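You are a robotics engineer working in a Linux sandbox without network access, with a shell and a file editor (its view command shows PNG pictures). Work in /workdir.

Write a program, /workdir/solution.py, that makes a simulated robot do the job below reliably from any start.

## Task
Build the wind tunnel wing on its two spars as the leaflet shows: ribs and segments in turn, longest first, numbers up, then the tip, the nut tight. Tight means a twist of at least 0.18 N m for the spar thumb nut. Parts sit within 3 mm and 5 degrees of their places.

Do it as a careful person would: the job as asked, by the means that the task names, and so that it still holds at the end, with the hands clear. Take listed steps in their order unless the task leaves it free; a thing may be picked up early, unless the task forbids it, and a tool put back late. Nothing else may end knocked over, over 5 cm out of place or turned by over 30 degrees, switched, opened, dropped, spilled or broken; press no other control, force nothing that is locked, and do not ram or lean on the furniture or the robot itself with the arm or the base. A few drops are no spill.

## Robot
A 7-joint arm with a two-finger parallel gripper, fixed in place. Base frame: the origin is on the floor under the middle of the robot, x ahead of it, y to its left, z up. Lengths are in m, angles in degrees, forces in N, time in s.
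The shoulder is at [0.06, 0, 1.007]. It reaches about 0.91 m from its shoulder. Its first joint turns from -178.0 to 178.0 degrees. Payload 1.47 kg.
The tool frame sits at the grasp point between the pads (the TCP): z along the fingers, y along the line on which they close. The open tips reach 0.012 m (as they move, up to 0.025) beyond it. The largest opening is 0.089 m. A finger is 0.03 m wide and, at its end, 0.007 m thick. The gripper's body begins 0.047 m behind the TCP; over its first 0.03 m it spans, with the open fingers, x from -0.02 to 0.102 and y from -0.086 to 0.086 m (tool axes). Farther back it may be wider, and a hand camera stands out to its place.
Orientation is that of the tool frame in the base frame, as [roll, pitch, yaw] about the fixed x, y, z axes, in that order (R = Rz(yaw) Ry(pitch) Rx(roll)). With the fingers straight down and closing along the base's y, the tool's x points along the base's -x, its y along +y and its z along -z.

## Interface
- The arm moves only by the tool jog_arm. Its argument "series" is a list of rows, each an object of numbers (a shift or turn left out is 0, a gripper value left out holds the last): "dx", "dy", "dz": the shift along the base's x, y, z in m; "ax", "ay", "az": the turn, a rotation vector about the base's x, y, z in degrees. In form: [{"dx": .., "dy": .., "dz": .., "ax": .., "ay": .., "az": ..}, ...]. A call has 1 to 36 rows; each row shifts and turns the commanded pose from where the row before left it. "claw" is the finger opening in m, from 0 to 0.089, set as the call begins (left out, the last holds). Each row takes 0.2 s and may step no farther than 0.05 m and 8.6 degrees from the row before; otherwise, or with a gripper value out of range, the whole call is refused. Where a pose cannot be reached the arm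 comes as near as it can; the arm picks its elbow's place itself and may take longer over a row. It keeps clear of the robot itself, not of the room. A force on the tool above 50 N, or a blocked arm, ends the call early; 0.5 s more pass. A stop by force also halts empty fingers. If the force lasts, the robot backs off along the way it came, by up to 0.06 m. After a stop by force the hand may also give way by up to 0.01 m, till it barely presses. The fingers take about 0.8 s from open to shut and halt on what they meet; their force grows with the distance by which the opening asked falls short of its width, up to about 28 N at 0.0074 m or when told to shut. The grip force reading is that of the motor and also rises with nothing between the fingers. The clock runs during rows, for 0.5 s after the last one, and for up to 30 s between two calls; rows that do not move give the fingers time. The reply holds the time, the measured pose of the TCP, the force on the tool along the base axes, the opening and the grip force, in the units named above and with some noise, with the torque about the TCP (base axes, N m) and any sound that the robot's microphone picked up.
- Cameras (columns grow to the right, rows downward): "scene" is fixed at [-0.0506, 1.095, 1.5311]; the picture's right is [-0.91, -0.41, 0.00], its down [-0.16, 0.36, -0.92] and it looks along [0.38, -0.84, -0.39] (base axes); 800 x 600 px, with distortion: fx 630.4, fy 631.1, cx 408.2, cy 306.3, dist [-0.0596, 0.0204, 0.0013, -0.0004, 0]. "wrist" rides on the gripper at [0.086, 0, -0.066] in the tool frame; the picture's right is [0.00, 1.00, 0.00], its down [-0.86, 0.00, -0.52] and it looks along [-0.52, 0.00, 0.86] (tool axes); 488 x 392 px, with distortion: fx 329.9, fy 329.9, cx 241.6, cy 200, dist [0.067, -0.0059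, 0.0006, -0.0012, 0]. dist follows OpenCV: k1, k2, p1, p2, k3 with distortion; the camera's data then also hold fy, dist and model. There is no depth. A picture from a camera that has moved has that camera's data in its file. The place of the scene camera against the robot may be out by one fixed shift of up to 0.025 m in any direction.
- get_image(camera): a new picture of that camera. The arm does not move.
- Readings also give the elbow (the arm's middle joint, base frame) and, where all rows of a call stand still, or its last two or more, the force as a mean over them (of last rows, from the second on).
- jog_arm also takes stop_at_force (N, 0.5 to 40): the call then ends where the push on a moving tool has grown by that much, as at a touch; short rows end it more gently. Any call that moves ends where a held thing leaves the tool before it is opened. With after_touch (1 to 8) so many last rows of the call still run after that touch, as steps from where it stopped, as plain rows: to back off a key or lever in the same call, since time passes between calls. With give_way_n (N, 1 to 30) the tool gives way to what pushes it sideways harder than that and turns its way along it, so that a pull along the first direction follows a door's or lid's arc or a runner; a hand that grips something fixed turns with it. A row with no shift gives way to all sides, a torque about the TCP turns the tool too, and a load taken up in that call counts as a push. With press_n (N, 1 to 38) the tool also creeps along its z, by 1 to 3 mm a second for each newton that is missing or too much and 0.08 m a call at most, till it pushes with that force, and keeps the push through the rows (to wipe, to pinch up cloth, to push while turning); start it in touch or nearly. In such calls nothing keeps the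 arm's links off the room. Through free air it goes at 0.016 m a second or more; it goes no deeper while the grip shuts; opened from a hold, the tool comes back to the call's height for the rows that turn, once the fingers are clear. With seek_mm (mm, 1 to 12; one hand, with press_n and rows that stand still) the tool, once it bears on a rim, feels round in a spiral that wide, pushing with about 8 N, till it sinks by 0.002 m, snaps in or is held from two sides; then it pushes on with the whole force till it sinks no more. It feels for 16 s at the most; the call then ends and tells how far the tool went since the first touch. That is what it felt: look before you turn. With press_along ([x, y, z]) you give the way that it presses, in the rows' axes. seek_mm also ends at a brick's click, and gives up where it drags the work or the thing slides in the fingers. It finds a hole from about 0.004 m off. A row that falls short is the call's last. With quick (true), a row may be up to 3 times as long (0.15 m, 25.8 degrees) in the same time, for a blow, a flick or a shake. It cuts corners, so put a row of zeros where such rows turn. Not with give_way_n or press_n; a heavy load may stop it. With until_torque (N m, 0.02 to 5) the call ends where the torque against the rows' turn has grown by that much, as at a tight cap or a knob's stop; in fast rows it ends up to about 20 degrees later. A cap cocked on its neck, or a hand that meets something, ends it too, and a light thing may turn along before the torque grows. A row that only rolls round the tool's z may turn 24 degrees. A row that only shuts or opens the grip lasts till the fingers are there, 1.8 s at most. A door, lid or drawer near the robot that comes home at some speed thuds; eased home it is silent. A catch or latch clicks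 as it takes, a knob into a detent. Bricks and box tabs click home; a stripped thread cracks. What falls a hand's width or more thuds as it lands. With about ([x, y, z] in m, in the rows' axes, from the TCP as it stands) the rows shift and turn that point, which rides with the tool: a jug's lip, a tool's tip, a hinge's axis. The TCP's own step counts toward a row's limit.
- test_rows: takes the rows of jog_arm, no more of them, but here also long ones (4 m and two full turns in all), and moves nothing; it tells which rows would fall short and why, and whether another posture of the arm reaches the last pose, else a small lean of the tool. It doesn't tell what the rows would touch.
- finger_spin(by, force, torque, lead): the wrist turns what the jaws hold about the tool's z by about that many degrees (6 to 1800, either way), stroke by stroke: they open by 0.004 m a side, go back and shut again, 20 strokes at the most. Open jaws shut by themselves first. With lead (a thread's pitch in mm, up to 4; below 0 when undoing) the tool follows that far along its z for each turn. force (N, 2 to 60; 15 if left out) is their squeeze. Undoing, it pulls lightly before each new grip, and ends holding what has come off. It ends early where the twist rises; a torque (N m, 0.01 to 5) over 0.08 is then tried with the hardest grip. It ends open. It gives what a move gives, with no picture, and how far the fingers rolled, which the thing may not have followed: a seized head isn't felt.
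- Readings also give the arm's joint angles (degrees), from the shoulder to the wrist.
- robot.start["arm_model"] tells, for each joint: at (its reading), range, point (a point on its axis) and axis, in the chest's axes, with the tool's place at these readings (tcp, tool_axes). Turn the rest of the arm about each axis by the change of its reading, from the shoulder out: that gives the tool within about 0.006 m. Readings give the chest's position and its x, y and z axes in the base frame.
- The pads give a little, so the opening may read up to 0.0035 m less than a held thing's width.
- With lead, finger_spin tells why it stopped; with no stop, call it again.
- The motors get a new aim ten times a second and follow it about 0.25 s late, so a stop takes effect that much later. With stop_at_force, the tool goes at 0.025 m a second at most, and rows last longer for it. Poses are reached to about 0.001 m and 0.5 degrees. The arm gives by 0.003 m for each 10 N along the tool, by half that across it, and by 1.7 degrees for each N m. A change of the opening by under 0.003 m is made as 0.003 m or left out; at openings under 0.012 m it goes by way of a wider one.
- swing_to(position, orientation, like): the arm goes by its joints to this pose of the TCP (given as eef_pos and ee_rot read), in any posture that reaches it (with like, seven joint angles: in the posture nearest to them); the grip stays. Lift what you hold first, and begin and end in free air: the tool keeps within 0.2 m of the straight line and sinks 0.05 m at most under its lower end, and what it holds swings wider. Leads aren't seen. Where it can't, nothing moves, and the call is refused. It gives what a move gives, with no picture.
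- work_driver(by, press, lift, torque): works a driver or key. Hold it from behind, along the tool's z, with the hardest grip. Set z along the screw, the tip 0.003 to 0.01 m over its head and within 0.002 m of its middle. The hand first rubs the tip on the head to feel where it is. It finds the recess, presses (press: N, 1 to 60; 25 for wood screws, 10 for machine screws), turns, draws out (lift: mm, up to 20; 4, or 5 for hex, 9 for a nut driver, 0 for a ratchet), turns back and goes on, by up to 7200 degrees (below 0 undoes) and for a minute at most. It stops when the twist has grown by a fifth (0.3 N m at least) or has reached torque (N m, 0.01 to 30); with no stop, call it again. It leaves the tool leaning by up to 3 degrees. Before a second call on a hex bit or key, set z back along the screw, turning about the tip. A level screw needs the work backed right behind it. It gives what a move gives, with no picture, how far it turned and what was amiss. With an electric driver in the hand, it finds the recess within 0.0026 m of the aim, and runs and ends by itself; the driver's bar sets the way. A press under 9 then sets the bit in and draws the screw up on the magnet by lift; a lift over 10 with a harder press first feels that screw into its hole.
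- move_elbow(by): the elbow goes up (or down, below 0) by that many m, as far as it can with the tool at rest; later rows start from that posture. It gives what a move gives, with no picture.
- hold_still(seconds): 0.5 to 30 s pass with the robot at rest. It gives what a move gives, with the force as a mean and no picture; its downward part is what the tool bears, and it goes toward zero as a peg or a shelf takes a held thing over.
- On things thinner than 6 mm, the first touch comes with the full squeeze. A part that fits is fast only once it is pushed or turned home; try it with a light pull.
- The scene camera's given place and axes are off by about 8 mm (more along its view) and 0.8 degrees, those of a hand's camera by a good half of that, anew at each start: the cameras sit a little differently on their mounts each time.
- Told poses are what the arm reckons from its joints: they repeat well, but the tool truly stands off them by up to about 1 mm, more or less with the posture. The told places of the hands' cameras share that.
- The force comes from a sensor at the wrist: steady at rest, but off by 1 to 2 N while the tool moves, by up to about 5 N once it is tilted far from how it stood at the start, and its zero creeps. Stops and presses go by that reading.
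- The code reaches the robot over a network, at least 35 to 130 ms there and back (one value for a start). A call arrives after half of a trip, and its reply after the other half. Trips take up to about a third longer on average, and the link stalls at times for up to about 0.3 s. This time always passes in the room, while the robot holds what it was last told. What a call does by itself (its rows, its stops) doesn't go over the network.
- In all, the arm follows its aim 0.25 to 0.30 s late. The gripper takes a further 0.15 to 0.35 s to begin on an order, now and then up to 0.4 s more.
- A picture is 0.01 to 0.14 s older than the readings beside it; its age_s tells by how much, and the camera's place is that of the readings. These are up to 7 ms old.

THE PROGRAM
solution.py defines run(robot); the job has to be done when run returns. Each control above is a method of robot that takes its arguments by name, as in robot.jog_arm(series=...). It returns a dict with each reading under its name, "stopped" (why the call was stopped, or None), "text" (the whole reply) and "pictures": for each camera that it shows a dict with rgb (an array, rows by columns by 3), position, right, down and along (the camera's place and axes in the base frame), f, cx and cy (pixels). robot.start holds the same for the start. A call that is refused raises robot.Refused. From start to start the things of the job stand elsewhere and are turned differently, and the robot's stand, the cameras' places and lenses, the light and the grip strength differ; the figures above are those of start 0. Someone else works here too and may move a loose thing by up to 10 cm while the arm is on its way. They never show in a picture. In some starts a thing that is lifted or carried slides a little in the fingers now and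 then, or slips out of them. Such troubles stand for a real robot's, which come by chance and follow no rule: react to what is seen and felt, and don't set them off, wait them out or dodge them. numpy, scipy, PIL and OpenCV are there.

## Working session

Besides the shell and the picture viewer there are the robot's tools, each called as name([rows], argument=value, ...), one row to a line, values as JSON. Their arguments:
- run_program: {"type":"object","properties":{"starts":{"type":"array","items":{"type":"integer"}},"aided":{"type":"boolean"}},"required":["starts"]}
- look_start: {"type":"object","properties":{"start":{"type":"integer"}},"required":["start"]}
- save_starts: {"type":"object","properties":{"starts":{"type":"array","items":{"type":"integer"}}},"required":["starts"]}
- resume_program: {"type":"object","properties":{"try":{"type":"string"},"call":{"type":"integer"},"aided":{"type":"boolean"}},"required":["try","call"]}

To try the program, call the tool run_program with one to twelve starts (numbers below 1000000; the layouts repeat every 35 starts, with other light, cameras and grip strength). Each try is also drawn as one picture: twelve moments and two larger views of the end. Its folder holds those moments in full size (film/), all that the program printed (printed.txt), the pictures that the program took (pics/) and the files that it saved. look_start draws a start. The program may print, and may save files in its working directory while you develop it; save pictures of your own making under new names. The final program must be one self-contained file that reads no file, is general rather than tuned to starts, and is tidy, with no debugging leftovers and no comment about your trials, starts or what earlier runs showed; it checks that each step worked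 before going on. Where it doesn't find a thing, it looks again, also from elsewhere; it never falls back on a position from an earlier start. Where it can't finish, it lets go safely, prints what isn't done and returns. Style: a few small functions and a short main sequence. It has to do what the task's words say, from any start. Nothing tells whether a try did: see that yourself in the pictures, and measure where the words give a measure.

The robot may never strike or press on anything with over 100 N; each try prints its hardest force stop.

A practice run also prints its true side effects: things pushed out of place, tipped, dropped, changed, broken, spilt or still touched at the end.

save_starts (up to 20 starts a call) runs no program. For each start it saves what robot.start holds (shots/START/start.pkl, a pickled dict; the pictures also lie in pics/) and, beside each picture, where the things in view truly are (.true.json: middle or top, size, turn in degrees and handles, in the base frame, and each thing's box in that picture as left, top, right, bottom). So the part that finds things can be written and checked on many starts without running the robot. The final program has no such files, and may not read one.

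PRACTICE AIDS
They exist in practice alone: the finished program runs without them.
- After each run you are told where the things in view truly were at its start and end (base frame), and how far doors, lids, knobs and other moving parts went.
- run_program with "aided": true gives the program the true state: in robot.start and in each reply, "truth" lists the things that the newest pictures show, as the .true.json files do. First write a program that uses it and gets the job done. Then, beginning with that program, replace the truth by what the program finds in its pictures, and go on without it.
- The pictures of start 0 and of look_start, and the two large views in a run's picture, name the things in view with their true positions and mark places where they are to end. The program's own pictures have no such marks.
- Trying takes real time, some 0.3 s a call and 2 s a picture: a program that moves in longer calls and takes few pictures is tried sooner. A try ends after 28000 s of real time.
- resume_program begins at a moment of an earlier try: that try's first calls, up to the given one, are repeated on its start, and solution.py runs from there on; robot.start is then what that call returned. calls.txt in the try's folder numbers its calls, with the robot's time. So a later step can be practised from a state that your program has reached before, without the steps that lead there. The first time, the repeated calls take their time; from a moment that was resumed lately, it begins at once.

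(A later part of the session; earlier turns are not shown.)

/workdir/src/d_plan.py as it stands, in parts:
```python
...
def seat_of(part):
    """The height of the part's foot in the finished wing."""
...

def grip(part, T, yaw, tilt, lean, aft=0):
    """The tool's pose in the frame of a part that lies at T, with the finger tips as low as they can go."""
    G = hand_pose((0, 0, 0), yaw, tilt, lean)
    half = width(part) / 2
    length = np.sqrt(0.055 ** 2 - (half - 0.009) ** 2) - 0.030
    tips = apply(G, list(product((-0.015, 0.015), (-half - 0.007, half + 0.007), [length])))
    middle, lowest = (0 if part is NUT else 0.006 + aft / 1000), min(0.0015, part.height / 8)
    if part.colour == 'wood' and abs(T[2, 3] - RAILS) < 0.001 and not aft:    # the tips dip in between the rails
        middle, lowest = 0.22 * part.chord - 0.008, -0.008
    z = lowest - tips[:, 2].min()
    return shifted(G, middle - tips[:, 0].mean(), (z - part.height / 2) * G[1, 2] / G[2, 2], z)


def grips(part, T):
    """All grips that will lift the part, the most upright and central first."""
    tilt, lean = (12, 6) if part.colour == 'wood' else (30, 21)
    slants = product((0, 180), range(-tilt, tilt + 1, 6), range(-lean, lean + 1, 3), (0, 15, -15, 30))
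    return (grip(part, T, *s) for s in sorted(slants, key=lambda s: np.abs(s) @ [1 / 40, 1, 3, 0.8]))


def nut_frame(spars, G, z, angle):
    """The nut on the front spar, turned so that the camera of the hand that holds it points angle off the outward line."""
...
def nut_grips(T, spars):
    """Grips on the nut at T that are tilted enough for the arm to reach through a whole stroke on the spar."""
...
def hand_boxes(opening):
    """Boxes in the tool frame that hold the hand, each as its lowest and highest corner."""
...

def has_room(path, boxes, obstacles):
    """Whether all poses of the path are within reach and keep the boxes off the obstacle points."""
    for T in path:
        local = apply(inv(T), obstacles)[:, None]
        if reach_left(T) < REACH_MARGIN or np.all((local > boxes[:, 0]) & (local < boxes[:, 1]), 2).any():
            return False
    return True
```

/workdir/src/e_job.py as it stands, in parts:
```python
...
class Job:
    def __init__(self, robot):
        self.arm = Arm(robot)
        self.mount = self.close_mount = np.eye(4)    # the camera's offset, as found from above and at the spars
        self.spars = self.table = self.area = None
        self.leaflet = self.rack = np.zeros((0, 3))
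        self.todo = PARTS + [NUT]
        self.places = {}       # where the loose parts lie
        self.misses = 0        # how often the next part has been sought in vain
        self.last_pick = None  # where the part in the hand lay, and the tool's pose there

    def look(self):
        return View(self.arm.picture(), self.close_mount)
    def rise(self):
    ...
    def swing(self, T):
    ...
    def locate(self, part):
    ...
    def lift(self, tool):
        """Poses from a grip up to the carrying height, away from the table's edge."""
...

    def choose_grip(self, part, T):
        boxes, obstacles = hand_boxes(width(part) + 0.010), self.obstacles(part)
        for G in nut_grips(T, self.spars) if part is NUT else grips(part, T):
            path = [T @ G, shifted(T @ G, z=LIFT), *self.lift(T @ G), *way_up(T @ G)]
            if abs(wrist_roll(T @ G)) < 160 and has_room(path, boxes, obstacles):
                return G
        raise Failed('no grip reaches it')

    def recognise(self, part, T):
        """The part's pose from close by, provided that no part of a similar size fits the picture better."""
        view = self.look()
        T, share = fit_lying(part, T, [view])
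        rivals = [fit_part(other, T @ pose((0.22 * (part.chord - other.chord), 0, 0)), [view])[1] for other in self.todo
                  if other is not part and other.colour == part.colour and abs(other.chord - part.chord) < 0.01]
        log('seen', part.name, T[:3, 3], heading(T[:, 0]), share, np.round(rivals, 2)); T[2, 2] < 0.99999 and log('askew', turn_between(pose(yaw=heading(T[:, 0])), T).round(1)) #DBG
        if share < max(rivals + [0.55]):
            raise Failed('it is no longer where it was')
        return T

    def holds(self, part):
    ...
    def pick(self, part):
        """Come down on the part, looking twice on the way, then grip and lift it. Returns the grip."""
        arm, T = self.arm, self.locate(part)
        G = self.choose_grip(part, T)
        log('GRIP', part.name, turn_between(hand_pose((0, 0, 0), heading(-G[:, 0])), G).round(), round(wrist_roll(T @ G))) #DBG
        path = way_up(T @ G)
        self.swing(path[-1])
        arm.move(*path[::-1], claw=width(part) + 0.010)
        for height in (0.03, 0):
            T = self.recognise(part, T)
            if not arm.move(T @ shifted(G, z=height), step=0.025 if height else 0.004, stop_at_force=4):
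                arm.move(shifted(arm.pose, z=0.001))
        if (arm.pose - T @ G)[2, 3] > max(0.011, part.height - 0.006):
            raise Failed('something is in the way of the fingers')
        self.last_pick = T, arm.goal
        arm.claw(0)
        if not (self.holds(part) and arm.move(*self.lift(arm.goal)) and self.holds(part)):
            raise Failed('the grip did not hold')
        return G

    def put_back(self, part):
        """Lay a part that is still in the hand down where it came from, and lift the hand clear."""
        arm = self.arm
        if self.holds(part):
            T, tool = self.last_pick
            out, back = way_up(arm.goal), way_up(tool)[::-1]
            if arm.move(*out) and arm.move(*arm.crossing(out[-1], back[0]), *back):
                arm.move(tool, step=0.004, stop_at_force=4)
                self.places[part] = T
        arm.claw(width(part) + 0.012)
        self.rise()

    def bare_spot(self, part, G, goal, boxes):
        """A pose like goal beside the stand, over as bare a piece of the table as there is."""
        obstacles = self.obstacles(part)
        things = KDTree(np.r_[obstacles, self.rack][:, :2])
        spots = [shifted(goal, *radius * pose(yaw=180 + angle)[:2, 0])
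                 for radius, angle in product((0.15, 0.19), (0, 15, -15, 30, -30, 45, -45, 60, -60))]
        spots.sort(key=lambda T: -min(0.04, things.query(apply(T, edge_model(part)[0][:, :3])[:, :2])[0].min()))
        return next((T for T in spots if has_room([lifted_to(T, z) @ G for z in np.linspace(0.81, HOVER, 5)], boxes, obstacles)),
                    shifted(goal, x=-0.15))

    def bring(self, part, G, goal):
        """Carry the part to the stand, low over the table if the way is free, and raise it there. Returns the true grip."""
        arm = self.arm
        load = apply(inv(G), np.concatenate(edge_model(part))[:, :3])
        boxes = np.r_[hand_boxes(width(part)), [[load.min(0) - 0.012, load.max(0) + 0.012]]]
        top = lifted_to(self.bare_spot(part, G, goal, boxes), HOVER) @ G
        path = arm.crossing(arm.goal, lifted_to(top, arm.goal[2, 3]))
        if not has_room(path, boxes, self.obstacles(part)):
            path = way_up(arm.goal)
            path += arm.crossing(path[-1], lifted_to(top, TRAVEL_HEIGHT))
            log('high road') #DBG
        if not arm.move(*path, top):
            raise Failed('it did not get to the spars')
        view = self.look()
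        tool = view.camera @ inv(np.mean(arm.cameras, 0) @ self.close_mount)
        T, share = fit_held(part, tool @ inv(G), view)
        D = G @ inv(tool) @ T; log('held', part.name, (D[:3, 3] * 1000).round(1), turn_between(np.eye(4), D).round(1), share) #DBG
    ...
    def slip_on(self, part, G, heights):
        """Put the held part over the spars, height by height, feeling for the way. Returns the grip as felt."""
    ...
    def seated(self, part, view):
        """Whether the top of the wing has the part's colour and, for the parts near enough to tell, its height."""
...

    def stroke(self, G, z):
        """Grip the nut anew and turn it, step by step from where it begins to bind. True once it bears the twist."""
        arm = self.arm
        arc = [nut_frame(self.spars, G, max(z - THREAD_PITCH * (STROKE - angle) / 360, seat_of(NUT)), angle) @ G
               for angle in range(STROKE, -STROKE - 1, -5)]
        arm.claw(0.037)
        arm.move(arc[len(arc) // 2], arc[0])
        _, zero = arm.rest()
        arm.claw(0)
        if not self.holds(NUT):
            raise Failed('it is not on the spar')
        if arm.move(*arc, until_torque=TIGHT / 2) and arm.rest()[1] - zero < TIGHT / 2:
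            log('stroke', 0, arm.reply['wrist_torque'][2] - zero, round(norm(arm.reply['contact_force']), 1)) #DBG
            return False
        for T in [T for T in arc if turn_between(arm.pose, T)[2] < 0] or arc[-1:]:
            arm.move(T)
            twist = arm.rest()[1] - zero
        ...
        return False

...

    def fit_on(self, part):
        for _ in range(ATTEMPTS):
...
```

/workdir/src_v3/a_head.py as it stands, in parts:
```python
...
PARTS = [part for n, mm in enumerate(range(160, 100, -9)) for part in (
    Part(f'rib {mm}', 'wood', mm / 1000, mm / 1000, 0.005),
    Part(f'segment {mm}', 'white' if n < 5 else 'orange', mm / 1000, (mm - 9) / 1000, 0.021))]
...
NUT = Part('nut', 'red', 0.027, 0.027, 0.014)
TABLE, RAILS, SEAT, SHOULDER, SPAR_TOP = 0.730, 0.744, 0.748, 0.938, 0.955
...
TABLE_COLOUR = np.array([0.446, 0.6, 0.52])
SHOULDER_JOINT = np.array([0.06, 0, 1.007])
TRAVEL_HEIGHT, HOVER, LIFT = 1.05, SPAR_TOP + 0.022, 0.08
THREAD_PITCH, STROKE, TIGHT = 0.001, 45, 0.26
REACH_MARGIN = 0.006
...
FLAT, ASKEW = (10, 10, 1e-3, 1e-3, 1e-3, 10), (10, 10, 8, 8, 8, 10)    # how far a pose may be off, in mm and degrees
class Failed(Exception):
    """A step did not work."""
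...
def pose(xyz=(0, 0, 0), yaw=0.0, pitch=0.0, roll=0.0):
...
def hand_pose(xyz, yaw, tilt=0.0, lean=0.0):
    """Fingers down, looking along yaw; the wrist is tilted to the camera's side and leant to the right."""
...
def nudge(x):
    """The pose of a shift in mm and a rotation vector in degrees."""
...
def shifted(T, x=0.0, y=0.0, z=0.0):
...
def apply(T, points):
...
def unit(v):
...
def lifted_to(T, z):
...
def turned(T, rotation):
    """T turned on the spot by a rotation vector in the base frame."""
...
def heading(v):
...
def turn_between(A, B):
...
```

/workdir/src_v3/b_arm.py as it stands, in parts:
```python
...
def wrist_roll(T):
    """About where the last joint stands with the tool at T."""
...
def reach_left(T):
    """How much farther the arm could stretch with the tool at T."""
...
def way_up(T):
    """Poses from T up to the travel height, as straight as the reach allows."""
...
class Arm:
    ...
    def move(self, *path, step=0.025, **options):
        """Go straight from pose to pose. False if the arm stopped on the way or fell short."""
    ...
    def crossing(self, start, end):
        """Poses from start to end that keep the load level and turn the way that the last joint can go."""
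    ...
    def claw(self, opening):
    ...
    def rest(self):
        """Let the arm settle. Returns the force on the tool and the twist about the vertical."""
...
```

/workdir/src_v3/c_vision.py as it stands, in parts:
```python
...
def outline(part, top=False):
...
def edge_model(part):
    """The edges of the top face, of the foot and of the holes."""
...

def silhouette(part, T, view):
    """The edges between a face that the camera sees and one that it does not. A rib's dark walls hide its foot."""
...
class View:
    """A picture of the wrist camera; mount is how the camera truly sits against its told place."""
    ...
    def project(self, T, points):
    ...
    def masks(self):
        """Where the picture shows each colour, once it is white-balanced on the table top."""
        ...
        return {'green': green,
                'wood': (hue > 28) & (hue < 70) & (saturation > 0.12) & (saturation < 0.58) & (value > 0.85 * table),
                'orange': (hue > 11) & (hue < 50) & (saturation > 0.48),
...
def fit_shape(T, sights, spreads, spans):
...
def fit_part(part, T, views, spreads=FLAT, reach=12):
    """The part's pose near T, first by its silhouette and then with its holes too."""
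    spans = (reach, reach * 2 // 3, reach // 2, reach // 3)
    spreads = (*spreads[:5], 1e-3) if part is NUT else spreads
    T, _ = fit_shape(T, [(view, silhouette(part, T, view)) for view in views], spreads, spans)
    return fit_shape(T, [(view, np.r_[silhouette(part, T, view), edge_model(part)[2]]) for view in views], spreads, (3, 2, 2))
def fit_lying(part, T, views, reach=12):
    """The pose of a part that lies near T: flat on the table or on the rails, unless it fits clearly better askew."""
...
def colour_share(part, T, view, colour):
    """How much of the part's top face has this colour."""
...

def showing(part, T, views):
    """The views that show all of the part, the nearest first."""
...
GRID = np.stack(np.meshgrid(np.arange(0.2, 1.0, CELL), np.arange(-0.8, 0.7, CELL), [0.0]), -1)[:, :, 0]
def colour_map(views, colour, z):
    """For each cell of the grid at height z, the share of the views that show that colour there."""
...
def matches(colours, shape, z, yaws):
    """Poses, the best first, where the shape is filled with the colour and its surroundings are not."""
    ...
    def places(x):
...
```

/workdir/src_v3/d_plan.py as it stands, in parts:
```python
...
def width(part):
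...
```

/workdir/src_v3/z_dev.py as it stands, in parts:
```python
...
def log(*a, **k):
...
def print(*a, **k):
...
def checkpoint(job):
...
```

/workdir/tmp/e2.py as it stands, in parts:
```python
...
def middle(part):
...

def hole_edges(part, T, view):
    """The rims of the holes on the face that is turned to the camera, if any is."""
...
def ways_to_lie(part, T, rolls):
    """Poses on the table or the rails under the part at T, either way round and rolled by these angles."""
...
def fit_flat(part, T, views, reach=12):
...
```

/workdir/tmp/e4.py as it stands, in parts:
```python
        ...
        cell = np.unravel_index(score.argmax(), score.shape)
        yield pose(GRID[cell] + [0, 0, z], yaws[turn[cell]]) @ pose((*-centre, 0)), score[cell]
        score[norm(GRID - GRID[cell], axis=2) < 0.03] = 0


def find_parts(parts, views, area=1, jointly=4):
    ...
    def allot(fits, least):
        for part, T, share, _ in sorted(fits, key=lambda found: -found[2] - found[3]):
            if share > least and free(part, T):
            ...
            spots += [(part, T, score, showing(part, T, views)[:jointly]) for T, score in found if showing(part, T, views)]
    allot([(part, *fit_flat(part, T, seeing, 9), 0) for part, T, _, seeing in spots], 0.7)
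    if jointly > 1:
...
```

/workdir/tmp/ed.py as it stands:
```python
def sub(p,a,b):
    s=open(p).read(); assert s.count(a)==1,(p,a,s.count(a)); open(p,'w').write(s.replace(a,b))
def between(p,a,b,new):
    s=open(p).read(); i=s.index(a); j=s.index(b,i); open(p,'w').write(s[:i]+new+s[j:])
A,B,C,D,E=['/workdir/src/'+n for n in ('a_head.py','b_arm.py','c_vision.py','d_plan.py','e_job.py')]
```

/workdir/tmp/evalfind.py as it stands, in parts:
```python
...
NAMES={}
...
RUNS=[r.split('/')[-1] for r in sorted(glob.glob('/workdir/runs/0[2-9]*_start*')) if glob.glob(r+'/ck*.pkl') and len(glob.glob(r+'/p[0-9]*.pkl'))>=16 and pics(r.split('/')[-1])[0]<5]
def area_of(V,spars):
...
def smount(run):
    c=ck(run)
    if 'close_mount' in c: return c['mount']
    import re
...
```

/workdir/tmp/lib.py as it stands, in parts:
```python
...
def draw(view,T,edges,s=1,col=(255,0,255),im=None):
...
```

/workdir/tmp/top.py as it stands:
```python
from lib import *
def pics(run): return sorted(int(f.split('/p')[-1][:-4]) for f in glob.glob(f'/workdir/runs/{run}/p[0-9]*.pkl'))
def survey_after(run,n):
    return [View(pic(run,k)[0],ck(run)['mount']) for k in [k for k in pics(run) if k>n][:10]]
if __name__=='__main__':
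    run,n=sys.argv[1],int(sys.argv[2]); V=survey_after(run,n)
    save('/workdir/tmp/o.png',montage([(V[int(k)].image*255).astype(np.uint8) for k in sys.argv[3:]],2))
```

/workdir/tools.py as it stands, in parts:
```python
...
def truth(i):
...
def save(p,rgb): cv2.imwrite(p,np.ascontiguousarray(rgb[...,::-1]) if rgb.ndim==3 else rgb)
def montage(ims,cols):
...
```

```bash
cd /workdir && for r in runs/027_start16[249] runs/027_start170 runs/029_start2{10,11,13,14,18,24,26,43}; do echo -n "${r##*start}: "; ./ev.sh ${r##*/} '^nut.*thread at' | sed 's/.*thread at//; s/![0-9]*:[0-9]*: torque grew by amount asked; commanded p[a-z]*/!/g; s/|ck[0-9]*//' | cut -c1-170 | tail -1; grep -a ' op 2[0-9]\.' $r/log.txt | tail -3 | head -1 | sed 's/.* op/   op/' | cut -c1-22; done; grep -an 'stroke' runs/029_start213/log.txt | sed -n '27,30p' | cut -d: -f1 | tr '\n' ' '
```

```text
162:  946.8 5 4 4 3 6 4 6 5 1 3 4 4 5 1 2 3 -3 4 1 1 2 2 1 -1 2 3 2 ! 23s 20s ! 16s 6s 2s -4s -13s -12s 12s 34s|seated -0.9 0.75 1.0 0.0|ck870
   op 25.0 27.7 q [-4,
164:  948.3 3 -1 2 0 1 1 0 -1 0 1 1 1 1 0 -3 0 -1 -2 -1 -2 -1 0 -3 1 -3 0 2 ! 22s 20s 9s 1s -6s ! 16s 28s|seated 1.0 0.65 0.41 0.59|ck1005
   op 24.8 28.5 q [-26
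169:  946.2 -1 -1 -2 -3 -1 2 -2 -3 0 1 2 -2 -1 -2 -1 -3 -3 -2 -2 -1 -1 -3 -3 -2 -2 -4 -3 ! 31s|seated -0.7 0.69 1.0 0.0|ck746
   op 24.9 21.3 q [7, 
170:  947.8 1 -1 1 0 9 3 4 -3 -2 1 1 1 3 4 6 1 1 2 5 7 6 3 6 9 9 1 3 ! 33s|seated 0.2 0.71 0.65 0.47|ck743
   op 25.2 27.4 q [12,
210:  947.5 2 -2 2 1 2 4 1 3 -1 2 -1 -2 2 -1 0 1 1 -2 0 1 -1 0 1 -1 -2 1 1 ! 25s 21s 16s 8s 0s ! 31s|seated -0.8 0.69 0.76 0.29|ck849
   op 24.8 27.9 q [0, 
211:  947.3 1 -2 0 -2 -3 -2 -1 1 2 2 -1 -1 -2 -1 2 -1 -1 -2 -2 -3 -2 -2 -2 -1 -3 -2 -2 ! 20s 18s ! 12s 5s -1s -7s -11s -21s -6s 29s|seated -0.2 0.7 1.0 0.0|ck1011
   op 25.2 20.5 q [-13
213:  947.8 -1 2 -2 0 0 -4 -2 -1 -3 -1 3 0 -1 1 -2 0 -3 -1 -2 -2 -2 -1 -3 -2 -4 -4 -2 ! 24s 11s ! 24s 16s 6s 3s -7s 0s -16s -24s 2s 23s 13s ! 24s 17s 9s 5s -5s -10s -16s -14s 
   op 26.0 24.6 q [2, 
214:  947.8 -3 -4 -3 -3 -8 -6 -7 -12 -10 -6 -7 -10 -8 -9 -10 -11 -10 -9 -10 -9 -6 -6 -6 -6 -9 -10 -8 -8 ! 25s 11s 7s 4s -12s -16s -23s -33s 4s 23s 12s 8s -5s -10s -18s -29s ! 
   op 24.9 27.7 q [-12
218:  947.0 2 3 0 -2 2 3 -1 4 0 0 2 2 3 0 2 -3 0 -1 -3 -2 2 2 -1 -2 0 2 0 -3 ! 27s|seated -0.3 0.59 1.0 0.0|ck932
   op 24.8 27.6 q [-19
224:  947.3 4 -1 2 4 0 0 0 5 1 5 2 1 2 2 0 4 2 2 -3 -2 -2 -3 -3 -3 1 2 1 ! 4s 25s 21s 13s 14s ! -2s -16s -10s -30s 12s 29s|seated -0.7 0.71 1.0 0.0|ck798
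   op 24.9 28.2 q [-8,
226:  946.1 2 3 -1 -1 3 0 4 4 0 2 4 3 -1 0 1 4 0 2 0 -1 -1 4 -1 0 1 5 4 ! 27s|seated -1.5 0.61 1.0 1.0|ck890
   op 25.2 27.3 q [0, 
243:  947.1 -2 2 2 -3 2 -1 0 0 -1 1 -2 0 2 1 0 3 3 1 2 -3 3 -4 -2 -3 0 2 2 ! 35s|seated -1.0 0.64 1.0 0.29|ck783
   op 25.1 27.7 q [6, 
906 916 919 929 
```

```bash
cd /workdir/tmp && cat > m6.py <<'P'
from evalfind import *
import re
for run,n in [('029_start211','seventh wing rib'),('029_start224','seventh wing segment')]:
    c=ck(run); M=smount(run); V=[View(pic(run,k)[0],M) for k in pics(run)[:10]]; tr=truth(int(run.split('start')[1])%35); p=NAMES[n]
    T=next(ways_to_lie(p,pose(tr[n]['centre'],tr[n]['yaw'])@pose(-middle(p)),[0])); S=showing(p,T,V)[:4]
    z=T[2,3]; cm=colour_map(V,p.colour,z+p.height/2)*area_of(V,c['spars'])
    print(run,[(round(1000*norm((apply(m,middle(p))-tr[n]['centre'])[:2])),round(heading(m[:,0])-tr[n]['yaw'])%180,round(float(s),2)) for m,s in islice(matches(cm,outline(p),z,range(0,360,5)),14)])
    for v in S:
        px=np.int32(v.project(T,np.c_[0.6*outline(p,True),np.full(38,p.height)])); col=np.median(v.image[px[:,1],px[:,0]],0); g=np.median(v.image[v.masks['green']],0)
        print('   ',col.round(2),g.round(2),cv2.cvtColor(np.float32([[np.minimum(1,col*TABLE_COLOUR/g/(TABLE_COLOUR/g).min())]]),cv2.COLOR_RGB2HSV)[0,0].round(2),colour_share(p,T,v,p.colour).round(2))
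for run in '029_start214','027_start170','027_start162':
    sp=ck(run)['spars'][:3,3]; L=open(f'/workdir/runs/{run}/log.txt').read().split('thread at')[-1].split('\n'); out=[]; zero=None
    for i,l in enumerate(L):
        m=re.search(r'hold 0 t \S+ (\[.*?\]) F (\[.*?\]) T (\[.*?\]) op (\S+)',l)
        if m:
            P,F,Tq=[np.array(eval(m.group(k))) for k in (1,2,3)]; cur=(Tq[2],Tq[2]+np.cross(P-sp,F)[2],F)
            if float(m.group(4))>33: zero=cur
        if l.startswith('stroke') and 'step' not in l: out.append((round(100*(cur[0]-zero[0])),round(100*(cur[1]-zero[1])),round(norm((cur[2]-zero[2])[:2]))))
    print(run,out[8:22])
P
python3 m6.py
```

```text
029_start211 [(294, 0, 0.59), (296, 175, 0.52), (176, 0, 0.51), (236, 175, 0.49), (236, 0, 0.48), (116, 0, 0.47), (62, 5, 0.46), (61, 5, 0.42), (298, 0, 0.41), (121, 175, 0.41), (63, 5, 0.4), (122, 175, 0.39), (180, 0, 0.39), (1, 0, 0.37)]
    [1.   0.93 0.73] [0.65 0.8  0.73] [60.97  0.24  1.  ] 1.0
    [1.   0.99 0.85] [0.64 0.79 0.72] [60.    0.11  1.  ] 0.45
    [1.   0.99 0.84] [0.65 0.8  0.72] [60.    0.12  1.  ] 0.45
    [0.92 0.83 0.63] [0.6  0.74 0.67] [54.56  0.28  0.92] 1.0
029_start224 [(2, 3, 0.64), (185, 143, 0.61), (208, 143, 0.54), (29, 3, 0.54), (164, 143, 0.51), (31, 3, 0.4), (229, 128, 0.31), (59, 3, 0.27), (148, 143, 0.26), (638, 88, 0.25), (519, 88, 0.23), (512, 88, 0.23), (30, 128, 0.22), (457, 88, 0.21)]
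    [1.   0.58 0.25] [0.45 0.57 0.45] [28.37  0.71  1.  ] 1.0
    [0.97 0.55 0.24] [0.42 0.53 0.42] [27.14  0.72  0.97] 1.0
    [1.   0.62 0.31] [0.49 0.61 0.49] [28.84  0.64  1.  ] 1.0
    [1.   0.62 0.31] [0.46 0.57 0.46] [29.21  0.64  1.  ] 1.0
029_start214 [(-10, -11, 3), (-6, -7, 5), (-7, -8, 3), (-10, -11, 2), (-8, -8, 3), (-9, -10, 4), (-10, -11, 3), (-11, -12, 2), (-10, -10, 3), (-9, -10, 4), (-10, -11, 3), (-9, -9, 4), (-6, -6, 4), (-6, -6, 3)]
027_start170 [(-2, -2, 1), (1, -3, 3), (1, 0, 4), (1, -2, 3), (3, 0, 4), (4, 0, 4), (6, 2, 3), (1, -1, 4), (1, -1, 4), (2, -2, 4), (5, 0, 4), (7, 2, 4), (6, 5, 4), (3, -2, 4)]
027_start162 [(1, 1, 3), (3, 3, 3), (4, 5, 4), (4, 4, 3), (5, 6, 3), (1, 1, 0), (2, 2, 2), (3, 3, 3), (-3, -3, 1), (4, 5, 3), (1, 1, 1), (1, 1, 3), (2, 2, 1), (2, 2, 3)]
```

```bash
cd /workdir/tmp && cat > e5.py <<'P'
from ed import *
sub(C,'''        yield pose(GRID[cell] + [0, 0, z], yaws[turn[cell]]) @ pose((*-centre, 0)), score[cell]
        score[norm(GRID - GRID[cell], axis=2) < 0.03] = 0
''','''        T = pose(GRID[cell] + [0, 0, z], yaws[turn[cell]])
        yield T @ pose((*-centre, 0)), score[cell]
        score[norm(apply(inv(T), GRID)[..., :2] / (0.6 * np.ptp(shape, axis=0) + 0.008), axis=2) < 1] = 0
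''')
sub(C,"key=lambda found: -found[2] - found[3])","key=lambda found: -found[2] - found[3] / 2)")
sub(C,"allot([(part, *fit_flat(part, T, seeing, 9), 0) for part, T, _, seeing in spots], 0.7)","allot([(part, *fit_flat(part, T, seeing, 9), score) for part, T, score, seeing in spots], 0.7)")
sub(C,"(saturation > 0.12) & (saturation < 0.58)","(saturation > 0.1) & (saturation < 0.58)")
between(E,'    def stroke(','    def fit_on(','''    def regrip(self, arc):
        """Take the nut anew at the start of the arc. Returns what the twist reads with the fingers open."""
        arm = self.arm
        arm.claw(0.037)
        arm.move(arc[len(arc) // 2], arc[0])
        _, zero = arm.rest()
        arm.claw(0)
        if not self.holds(NUT):
            raise Failed('it is not on the spar')
        return zero

    def binds(self, arc):
        """Run the nut down by one stroke and tell whether it has begun to bind."""
        zero = self.regrip(arc)
        bound = not self.arm.move(*arc[::2], until_torque=TIGHT / 1.5) or self.arm.rest()[1] - zero > TIGHT / 1.5
        log('stroke', 0, self.arm.reply['wrist_torque'][2] - zero, round(norm(self.arm.reply['contact_force']), 1)) #DBG
        return bound

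    def tighten(self, arc):
        """Turn the nut in small steps until it is well tight or the fingers begin to slip. Returns the twist it bore."""
        zero, peak = self.regrip(arc), -np.inf
        for T in arc:
            self.arm.move(T)
            twist = self.arm.rest()[1]
            log('stroke', 0, twist - zero, 'step') #DBG
            peak = max(peak, twist)
            if twist - zero > 1.6 * TIGHT or (peak - zero > TIGHT and twist < peak - 0.06):
                break
        self.arm.claw(0.037)
        log('borne', peak - self.arm.reply['wrist_torque'][2]) #DBG
        return peak - np.mean([self.arm.rest()[1] for _ in range(3)])

    def screw_on(self):
        """Set the nut on the front spar and turn it down until it is tight."""
        arm, G = self.arm, self.pick(NUT)
        felt = self.slip_on(NUT, self.bring(NUT, G, nut_frame(self.spars, G, HOVER, STROKE)), [SPAR_TOP - 0.008])
        z = (arm.pose @ inv(felt))[2, 3]
        log('thread at', round(z * 1000, 1)) #DBG
        checkpoint(self) #DBG
        arcs = ([nut_frame(self.spars, G, max(z - THREAD_PITCH * (2 * STROKE * n + turn) / 360, seat_of(NUT)), STROKE - turn) @ G
                 for turn in np.arange(0, 2 * STROKE + 1, 2.5)] for n in range(50))
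        tight = any(self.binds(arc) and self.tighten(arc) > TIGHT for arc in arcs)
        arm.claw(0.05)
        log() #DBG
        if not (tight and self.seated(NUT, self.look())):
            raise Failed('it is not down tight on the tip')

''')
sub(A,"THREAD_PITCH, STROKE, TIGHT = 0.001, 45, 0.26","THREAD_PITCH, STROKE, TIGHT = 0.001, 45, 0.21")
P
python3 e5.py; DBG=1 timeout 570 python3 evalfind.py 211 224 | cut -c1-600
```

```text
029_start211 40 ['']
029_start224 47 ['segment 106 MISSING', '']
rib 142 0.95 [0]; rib 124 0.95 [0]; segment 151 0.92 [0]; rib 133 0.94 [0]; segment 115 0.9 [0]; rib 160 0.95 [0]; rib 151 0.93 [0]; tip 0.88 [0]; rib 115 0.95 [0]; segment 160 0.87 [0]; segment 124 0.89 [0]; segment 106 0.87 [0]; segment 133 0.89 [0]; rib 106 0.95 [0]; segment 142 0.83 [0]; nut 0.81 [0]; tip 0.95 [0]; rib 151 0.95 [0]; rib 160 0.96 [0]; segment 133 0.95 [0]; rib 142 0.95 [0]; segment 142 0.94 [0]; nut 0.93 [0]; rib 124 0.95 [0]; rib 133 0.95 [0]; segment 151 0.93 [0]; segment 160 0.93 [0]; segment 124 0.94 [0]; rib 106 0.96 [0]; rib 115 0.95 [0]; segment 115 0.91 [0]; 
```

```bash
cd /workdir/tmp && cat > m7.py <<'P'
from evalfind import *
run,n='029_start224','seventh wing segment'
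c=ck(run); M=smount(run); V=[View(pic(run,k)[0],M) for k in pics(run)[:10]]; tr=truth(int(run.split('start')[1])%35); p=NAMES[n]
cm=colour_map(V,p.colour,TABLE+p.height/2)*area_of(V,c['spars']); ims=[]
for m,s in islice(matches(cm,outline(p),TABLE,range(0,360,5)),2):
    S=showing(p,m,V)[:4]
    for w in ways_to_lie(p,m,[0]):
        F,sh=fit_part(p,w,S,FLAT,9); print(round(s,2),(1000*(apply(w,middle(p))-tr[n]['centre'])).round(),heading(w[:,0]).round(),(1000*(apply(F,middle(p))-tr[n]['centre'])).round(),heading(F[:,0]).round(),tr[n]['yaw'],round(sh,2))
T=next(ways_to_lie(p,pose(tr[n]['centre'],tr[n]['yaw'])@pose(-middle(p)),[0])); S=showing(p,T,V)[:4]; F,sh=fit_part(p,T,S,FLAT,9); print(sh)
for v in S:
    x,y=np.int32(v.project(T,[middle(p)])[0]); im=draw(v,F,np.r_[silhouette(p,F,v)],3); x0,y0=max(0,3*x-170),max(0,3*y-150); ims.append(im[y0:y0+300,x0:x0+340])
save('/workdir/tmp/o.png',montage(ims,4))
P
python3 m7.py
```

```text
0.64 [1. 2. 0.] 10.0 [5. 0. 1.] 9.0 7.0 0.46
0.64 [1. 2. 0.] -170.0 [-11.  -2.   1.] -169.0 7.0 0.24
0.61 [178.  50.   0.] 150.0 [179.  49.   1.] 149.0 7.0 0.67
0.61 [178.  50.   0.] -30.0 [189.  47.   0.] -26.0 7.0 0.29
0.4585800541269246
```

View /workdir/tmp/o.png

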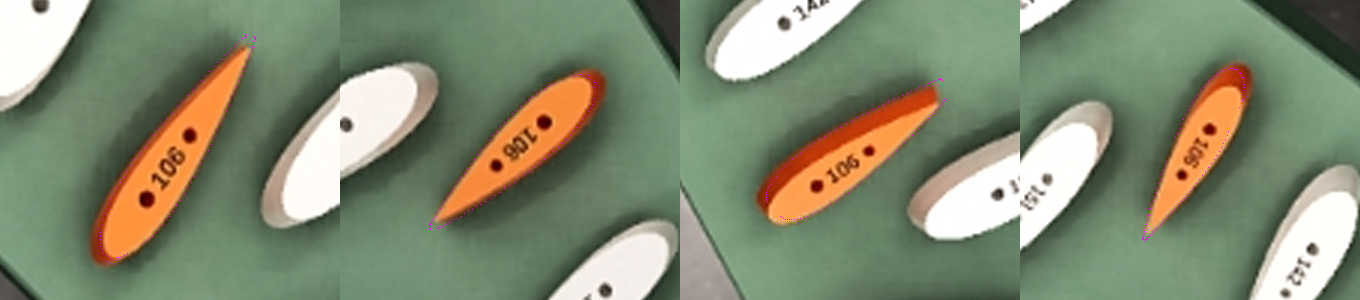

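```bash
cd /workdir/tmp && cat > m8.py <<'P'
from evalfind import *
from collections import Counter,defaultdict
def variant(kind,part,T,views,reach):
    spans=(reach,reach*2//3,reach//2,reach//3); sp=(*FLAT[:5],1e-3) if part is NUT else FLAT
    def E(v):
        s=silhouette(part,T,v); top=edge_model(part)[0]
        return {'sil':s,'top':top,'all':np.r_[top,s[s[:,2]<1e-4]]}[kind]
    T,_=fit_shape(T,[(v,E(v)) for v in views],sp,spans)
    return fit_shape(T,[(v,np.r_[silhouette(part,T,v),hole_edges(part,T,v)]) for v in views],sp,(3,2,2))
def test(run):
    rng=np.random.default_rng(0); M=smount(run); V=[View(pic(run,k)[0],M) for k in pics(run)[:10]]; tr=truth(int(run.split('start')[1])%35); out=[]
    for n,p in NAMES.items():
        if n not in tr or p.colour=='wood': continue
        T=next(ways_to_lie(p,pose(tr[n]['centre'],tr[n]['yaw'])@pose(-middle(p)),[0])); S=showing(p,T,V)[:4]
        for _ in range(3):
            T0=T@pose(middle(p))@nudge([rng.normal()*3,rng.normal()*1.5,0,0,0,rng.normal()*2])@pose(-middle(p))
            out.append(('survey',p.colour,[variant(k,p,T0,S,9)[1] for k in('sil','top','all')]))
    c=ck(run); import re; n=None
    for l in open(f'/workdir/runs/{run}/log.txt'):
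        if l.endswith('picture\n'): n=int(l.split()[0])
        m=re.match(r'seen (.*?) \[(.*?)\] (\S+) (\S+)',l)
        if m and BY[m.group(1)].colour!='wood' and float(m.group(4))>0.4:
            p=BY[m.group(1)]; T=pose([float(x) for x in m.group(2).split()],float(m.group(3))); v=View(pic(run,n)[0],c.get('close_mount',c['mount']))
            T0=T@nudge([rng.normal()*1.5,rng.normal()*1.5,0,0,0,rng.normal()*1])
            out.append(('close',p.colour,[variant(k,p,T0,[v],12)[1] for k in('sil','top','all')]))
    return out
with mp.Pool(2) as pool: R=sum(pool.map(test,RUNS),[])
G=defaultdict(list)
for a,b,s in R: G[a,b].append(s)
for k,s in sorted(G.items()):
    s=np.array(s); bad=s<s.max(1,keepdims=True)-0.1
    print(k,len(s),'bad sil/top/all',bad.sum(0),'both sil+top',(bad[:,0]&bad[:,1]).sum(),'sil+all',(bad[:,0]&bad[:,2]).sum(),'min best',s.max(1).min().round(2))
P
timeout 570 python3 m8.py
```

```text
('close', 'black') 34 bad sil/top/all [ 0 10  0] both sil+top 0 sil+all 0 min best 0.31
('close', 'orange') 86 bad sil/top/all [2 2 0] both sil+top 0 sil+all 0 min best 0.64
('close', 'red') 33 bad sil/top/all [0 0 0] both sil+top 0 sil+all 0 min best 0.57
('close', 'white') 263 bad sil/top/all [ 0 14  0] both sil+top 0 sil+all 0 min best 0.31
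('survey', 'black') 72 bad sil/top/all [0 0 0] both sil+top 0 sil+all 0 min best 0.62
('survey', 'orange') 144 bad sil/top/all [3 0 0] both sil+top 0 sil+all 0 min best 0.64
('survey', 'red') 69 bad sil/top/all [0 0 0] both sil+top 0 sil+all 0 min best 0.68
('survey', 'white') 357 bad sil/top/all [0 0 0] both sil+top 0 sil+all 0 min best 0.79
```

```bash
cd /workdir/tmp && cat > e6.py <<'P'
from ed import *
between(C,'def silhouette(','def hole_edges(','''def silhouette(part, T, view, inner=False):
    """The edges between a face that the camera sees and one that it does not; with inner, all that it sees."""
    top, foot, _ = edge_model(part)
    eye = apply(inv(T), view.camera[:3, 3])
    if part.colour == 'wood':    # a rib's dark walls hide its lower edge
        return top if eye[2] > 0 else foot
    up, shows = (top - foot)[:, :3], np.logical_or if inner else np.logical_xor
    wall = np.sum(unit(np.cross(foot[:, 3:], up)) * unit(eye - foot[:, :3]), 1) > 0.02
    ends = [i for i in range(len(wall) // 3) if wall[i] != wall[i - 1] and abs(unit(eye)[2]) < 0.6]
    sides = [[np.r_[foot[i, :3] + s * up[i], unit(up[i])] for s in np.linspace(0.1, 0.9, 6)] for i in ends]
    return np.concatenate([top[shows(wall, eye[2] > part.height)], foot[shows(wall, eye[2] < 0)], *sides])


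''')
sub(C,'''    """The part's pose near T, first by its silhouette and then with its holes too."""''','''    """The part's pose near T, first by all its edges and then by its silhouette and holes."""''')
sub(C,"[(view, silhouette(part, T, view)) for view in views], spreads, spans)","[(view, silhouette(part, T, view, inner=True)) for view in views], spreads, spans)")
sub(C,'''def showing(part, T, views):''','''def print_contrast(part, T, view):
    """How much darker the number between the holes is than the face around it."""
    pixels = view.project(T, list(product(np.linspace(0.008, 0.023, 30), np.linspace(-0.003, 0.003, 9), [part.height])))
    dark, light = np.percentile(cv2.remap(view.image.sum(2), np.float32([pixels]), None, cv2.INTER_LINEAR), [5, 80])
    return 1 - dark / max(light, 0.01)


def showing(part, T, views):''')

between(D,'def grip(','def grips(','''def pinch(centre, gap, lowest, yaw, tilt, lean):
    """The tool's pose for taking something by its centre, with the finger tips down at the height lowest."""
    G = hand_pose((0, 0, 0), yaw, tilt, lean)
    length = np.sqrt(0.055 ** 2 - (gap / 2 - 0.009) ** 2) - 0.030
    tips = apply(G, list(product((-0.015, 0.015), (-gap / 2 - 0.007, gap / 2 + 0.007), [length])))
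    z = lowest - tips[:, 2].min()
    return shifted(G, centre[0] - tips[:, 0].mean(), centre[1] + (z - centre[2]) * G[1, 2] / G[2, 2], z)


def grip(part, T, yaw, tilt, lean, aft=0):
    """The tool's pose in the frame of a part that lies at T, with the finger tips as low as they can go."""
    x, lowest = (0 if part is NUT else 0.006 + aft / 1000), min(0.0015, part.height / 8)
    if part.colour == 'wood' and abs(T[2, 3] - RAILS) < 0.001 and not aft:    # the tips dip in between the rails
        x, lowest = middle(part)[0] - 0.008, -0.008
    return pinch((x, 0, part.height / 2), width(part), lowest, yaw, tilt, lean)


''')
between(D,'def has_room(','    return True','''def lowest_point(T, boxes):
    return T[2, 3] + np.minimum(*(boxes * T[2, :3]).swapaxes(0, 1)).sum(1).min()


def has_room(path, boxes, obstacles):
    """Whether all poses of the path are within reach and keep the boxes off the table and the obstacle points."""
    for T in path:
        if reach_left(T) < REACH_MARGIN or lowest_point(T, boxes) < TABLE - 0.006:
            return False
        local = apply(inv(T), obstacles)[:, None]
        if np.all((local > boxes[:, 0]) & (local < boxes[:, 1]), 2).any():
            return False
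''')
open(D,'a').write('''
def righting_turns(T):
    """Rotations that take a part at T far enough to fall on its foot."""
    if T[2, 2] < -0.5:
        return [120 * T[:3, 1], -120 * T[:3, 1]]
    return [2 / 3 * np.degrees(np.arccos(min(T[2, 2], 1))) * unit(np.cross(T[:3, 2], [0, 0, 1]))]


def handholds(part, T):
    """Grip, gap and turn for all ways to move a part that lies badly, first those with little slant and a short drop."""
    along = heading(T[:, 2] if part is NUT and abs(T[2, 2]) < 0.7 else T[:, 0])
    options = []
    for yaw, x in [(0, 0), (90, 0)] if part is NUT else product([0], np.linspace(-0.4, 0.4, 9) * part.chord):
        level = pose(apply(T, middle(part)), along + yaw) @ pose((x, 0, 0))
        points = apply(inv(level), body(part, T))
        low, high = np.percentile(points[abs(points[:, 0]) < 0.015], [0, 100], axis=0)
        gap, depth = high[1] - low[1], min(0.87 * (high - low)[2], 0.021)
        boxes = hand_boxes(gap + 0.010)
        for back, tilt, lean, turn in product((0, 180), range(-60, 41, 10), range(-27, 28, 9), righting_turns(T)):
            tool = level @ pinch((0, *(low + high)[1:] / 2), gap, high[2] - depth, back, tilt, lean)
            release, G = turned(tool, turn), inv(T) @ tool
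            drop = max(body(part, release @ inv(G))[:, 2].min() - lowest_point(release, boxes), 0)
            if (gap + 0.007) * abs(tool[2, 1]) < depth - 0.003 and has_room([tool], boxes[4:], body(part, T)):
                options.append((tool[2, 2] + release[2, 2] + abs(lean) / 300 + 20 * drop + 3 * abs(x), G, gap, turn))
    return [option[1:] for option in sorted(options, key=lambda option: option[0])]
''')
s=open(D).read().replace("    return True\n\n\ndef righting","    return True\n\n\ndef righting"); open(D,'w').write(s)

between(E,'    def choose_grip(','    def put_back(','''    def can_take(self, tool, gap, obstacles):
        path = [tool, shifted(tool, z=LIFT), *self.lift(tool), *way_up(tool)]
        return abs(wrist_roll(tool)) < 160 and has_room(path, hand_boxes(gap + 0.010), obstacles)

    def recognise(self, part, expected):
        """The part's pose from close by, provided that no part of a similar size fits the picture better."""
        view = self.look()
        T, share = fit_lying(part, expected, [view])
        rivals = [fit_part(other, T @ pose(middle(part) - middle(other)), [view])[1] for other in self.todo
                  if other is not part and other.colour == part.colour and abs(other.chord - part.chord) < 0.01]
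        log('seen', part.name, T[:3, 3], heading(T[:, 0]), share, np.round(rivals, 2), print_contrast(part, T, view)); T[2, 2] < 0.99999 and log('askew', turn_between(pose(yaw=heading(T[:, 0])), T).round(1)) #DBG
        if share < max(rivals + [0.55]):
            raise Failed('it is no longer where it was')
        if part in PARTS[:-1] and T[2, 2] > 0.9 and print_contrast(part, T, view) < 0.15:
            T = T @ pose((0, 0, part.height), roll=180)
        if part is NUT and T[:3, 2] @ expected[:3, 2] > 0.9:    # its turn about its own axis does not show
            T = T @ pose(yaw=heading((inv(T) @ expected)[:, 0]))
        if norm(turn_between(expected, T)) > 30:
            self.places[part] = T
            raise Failed('it does not lie as it seemed to')
        return T

    def holds(self):
        return abs(self.arm.reply['opening'] - self.gap) < 0.006 and self.arm.reply['grasp_force'] > 5

    def take(self, part, T, G, gap):
        """Come down on the part, looking twice on the way, then grip and lift it."""
        log('GRIP', part.name, turn_between(hand_pose((0, 0, 0), heading(-(T @ G)[:, 0])), T @ G).round(), round(wrist_roll(T @ G))) #DBG
        arm, path = self.arm, way_up(T @ G)
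        self.swing(path[-1])
        arm.move(*path[::-1], claw=gap + 0.010)
        for height in (0.03, 0):
            T = self.recognise(part, T)
            if not arm.move(shifted(T @ G, z=height), step=0.025 if height else 0.004, stop_at_force=4):
                arm.move(shifted(arm.pose, z=0.001))
        if (arm.pose - T @ G)[2, 3] > max(0.011, part.height - 0.006):
            raise Failed('something is in the way of the fingers')
        self.last_pick, self.gap = (T, arm.goal), gap
        arm.claw(0)
        if not (self.holds() and arm.move(*self.lift(arm.goal)) and self.holds()):
            raise Failed('the grip did not hold')

    def pick(self, part):
        """Take the part in a grip that suits the spars. Returns the grip."""
        for _ in range(3):
            T, obstacles = self.locate(part), self.obstacles(part)
            for G in [] if T[2, 2] < 0.85 else nut_grips(T, self.spars) if part is NUT else grips(part, T):
                if self.can_take(T @ G, width(part), obstacles):
                    self.take(part, T, G, width(part))
                    return G
            self.set_right(part, T)
        raise Failed('it does not lie so that it can be put on')

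    def open_ground(self, part):
        """Points of the table within easy reach, first those farthest from all things and from the edge."""
        cells = GRID[::8, ::8][self.area[::8, ::8]][:, :2]
        cells = cells[abs(norm(cells - SHOULDER_JOINT[:2], axis=1) - 0.57) < 0.15]
        things = KDTree(np.r_[self.obstacles(part), self.rack][:, :2]).query(cells)[0]
        return cells[np.argsort(-np.c_[things, cells - self.table[0], self.table[1] - cells].min(1))[:40]]

    def release_pose(self, part, T, G, boxes):
        """The tool's pose that sets the part down on open ground, slanted like T, with the hand pointing outwards."""
        obstacles, centred = self.obstacles(part), shifted(T, *-apply(T, middle(part)))
        height = TABLE - min(body(part, centred)[:, 2].min(), lowest_point(centred @ G, boxes))
        for cell in self.open_ground(part):
            tools = [pose((*cell, height), yaw) @ centred @ G for yaw in range(0, 360, 20)]
            for tool in sorted(tools, key=lambda tool: -tool[:2, 2] @ cell + abs(wrist_roll(tool)) / 3000):
                path = [tool, tool @ pose((0, 0, -0.05)), shifted(tool, z=LIFT)]
                if abs(wrist_roll(tool)) < 140 and has_room(path, boxes, obstacles):
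                    return tool
        raise Failed('there is no room to set it down')

    def set_right(self, part, T):
        """Move a part that lies badly to open ground and let it go there so that it comes to rest on its foot."""
        arm, obstacles = self.arm, self.obstacles(part)
        G, gap, turn = next((hold for hold in handholds(part, T) if self.can_take(T @ hold[0], hold[1], obstacles)), [None] * 3)
        if G is None:
            raise Failed('no grip reaches it')
        release = self.release_pose(part, turned(T, turn), G, hand_boxes(gap + 0.010))
        log('\\nRIGHT', T[:3, 3], T[2, 2], gap * 1000, turn.round(), release[:3, 3], release[:3, 2].round(2), round(wrist_roll(release))) #DBG
        self.take(part, T, G, gap)
        self.carry(part, G, shifted(release, z=0.03))
        arm.move(shifted(release, z=-0.003), step=0.004, stop_at_force=3)
        arm.move(shifted(arm.pose, z=0.003))
        arm.claw(gap + 0.010)
        arm.move(arm.goal @ pose((0, 0, -0.05)), step=0.008)
        self.rise()

''')
between(E,'    def put_back(','        view = self.look()\n        tool = view','''    def put_back(self, part):
        """Lay a part that is still in the hand down where it came from, and lift the hand clear."""
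        arm = self.arm
        if self.holds():
            T, tool = self.last_pick
            out, back = way_up(arm.goal), way_up(tool)[::-1]
            if arm.move(*out) and arm.move(*arm.crossing(out[-1], back[0]), *back):
                arm.move(tool, step=0.004, stop_at_force=4)
                self.places[part] = T
        arm.claw(width(part) + 0.012)
        self.rise()

    def bare_spot(self, part, G, goal):
        """A pose like goal beside the stand, over as bare a piece of the table as there is."""
        boxes, obstacles = loaded_boxes(part, G), self.obstacles(part)
        things = KDTree(np.r_[obstacles, self.rack][:, :2])
        spots = [shifted(goal, *radius * pose(yaw=180 + angle)[:2, 0])
                 for radius, angle in product((0.15, 0.19), (0, 15, -15, 30, -30, 45, -45, 60, -60))]
        spots.sort(key=lambda T: -min(0.04, things.query(body(part, T)[:, :2])[0].min()))
        return next((T for T in spots if has_room([lifted_to(T, z) @ G for z in np.linspace(0.81, HOVER, 5)], boxes, obstacles)),
                    shifted(goal, x=-0.15))

    def carry(self, part, G, tool):
        """Take the held part across, low over the table if the way is free, and then straight up or down to this pose."""
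        arm = self.arm
        path = arm.crossing(arm.goal, lifted_to(tool, arm.goal[2, 3]))
        if not has_room(path, loaded_boxes(part, G), self.obstacles(part)):
            path = way_up(arm.goal)
            path += arm.crossing(path[-1], lifted_to(tool, TRAVEL_HEIGHT))
            log('high road') #DBG
        if not arm.move(*path, tool):
            raise Failed('it was lost or held up on the way')

    def bring(self, part, G, goal):
        """Carry the part to the stand and look at how it sits in the hand. Returns the true grip."""
        arm = self.arm
        self.carry(part, G, lifted_to(self.bare_spot(part, G, goal), HOVER) @ G)
''')
sub(D,'def lowest_point(','''def loaded_boxes(part, G):
    load = body(part, inv(G))
    return np.r_[hand_boxes(width(part)), [[load.min(0) - 0.012, load.max(0) + 0.012]]]


def lowest_point(''')
s=open(E).read().replace('self.holds(part)','self.holds()').replace('self.holds(NUT)','self.holds()'); open(E,'w').write(s)
sub(E,"        self.last_pick = None  # where the part in the hand lay, and the tool's pose there\n","        self.last_pick = None  # where the part in the hand lay, and the tool's pose there\n        self.gap = np.inf      # how wide it is between the pads\n")
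P
python3 e6.py && tail -32 ../src/d_plan.py | head -12 && cat > m9.py <<'P'
from evalfind import *
import re
R=[]
for run in RUNS:
    c=ck(run)
    for l in open(f'/workdir/runs/{run}/log.txt'):
        if l.endswith('picture\n'): n=int(l.split()[0])
        m=re.match(r'seen (.*?) \[(.*?)\] (\S+) (\S+)',l)
        if m and BY[m.group(1)] in PARTS[:-1] and float(m.group(4))>0.55:
            p=BY[m.group(1)]; T=pose([float(x) for x in m.group(2).split()],float(m.group(3))); v=View(pic(run,n)[0],c.get('close_mount',c['mount']))
            R.append((round(float(print_contrast(p,T,v)),2),round(float(print_contrast(p,T@pose((0.029,0,0)),v)),2),run,n,p.name))
R.sort(); print(len(R),R[:6]); print(np.percentile([r[1] for r in R],[50,90,99]))
P
python3 m9.py
```

```text
    for T in path:
        if reach_left(T) < REACH_MARGIN or lowest_point(T, boxes) < TABLE - 0.006:
            return False
        local = apply(inv(T), obstacles)[:, None]
        if np.all((local > boxes[:, 0]) & (local < boxes[:, 1]), 2).any():
            return False
    return True

def righting_turns(T):
    """Rotations that take a part at T far enough to fall on its foot."""
    if T[2, 2] < -0.5:
        return [120 * T[:3, 1], -120 * T[:3, 1]]
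655 [(0.39, 0.02, '023_start29', 424, 'segment 106'), (0.39, 0.02, '029_start218', 595, 'segment 106'), (0.39, 0.03, '029_start214', 408, 'segment 115'), (0.39, 0.27, '029_start214', 227, 'rib 133'), (0.41, 0.04, '023_start0', 629, 'rib 106'), (0.41, 0.06, '029_start214', 511, 'segment 106')]
[0.06   0.18   0.2746]
```

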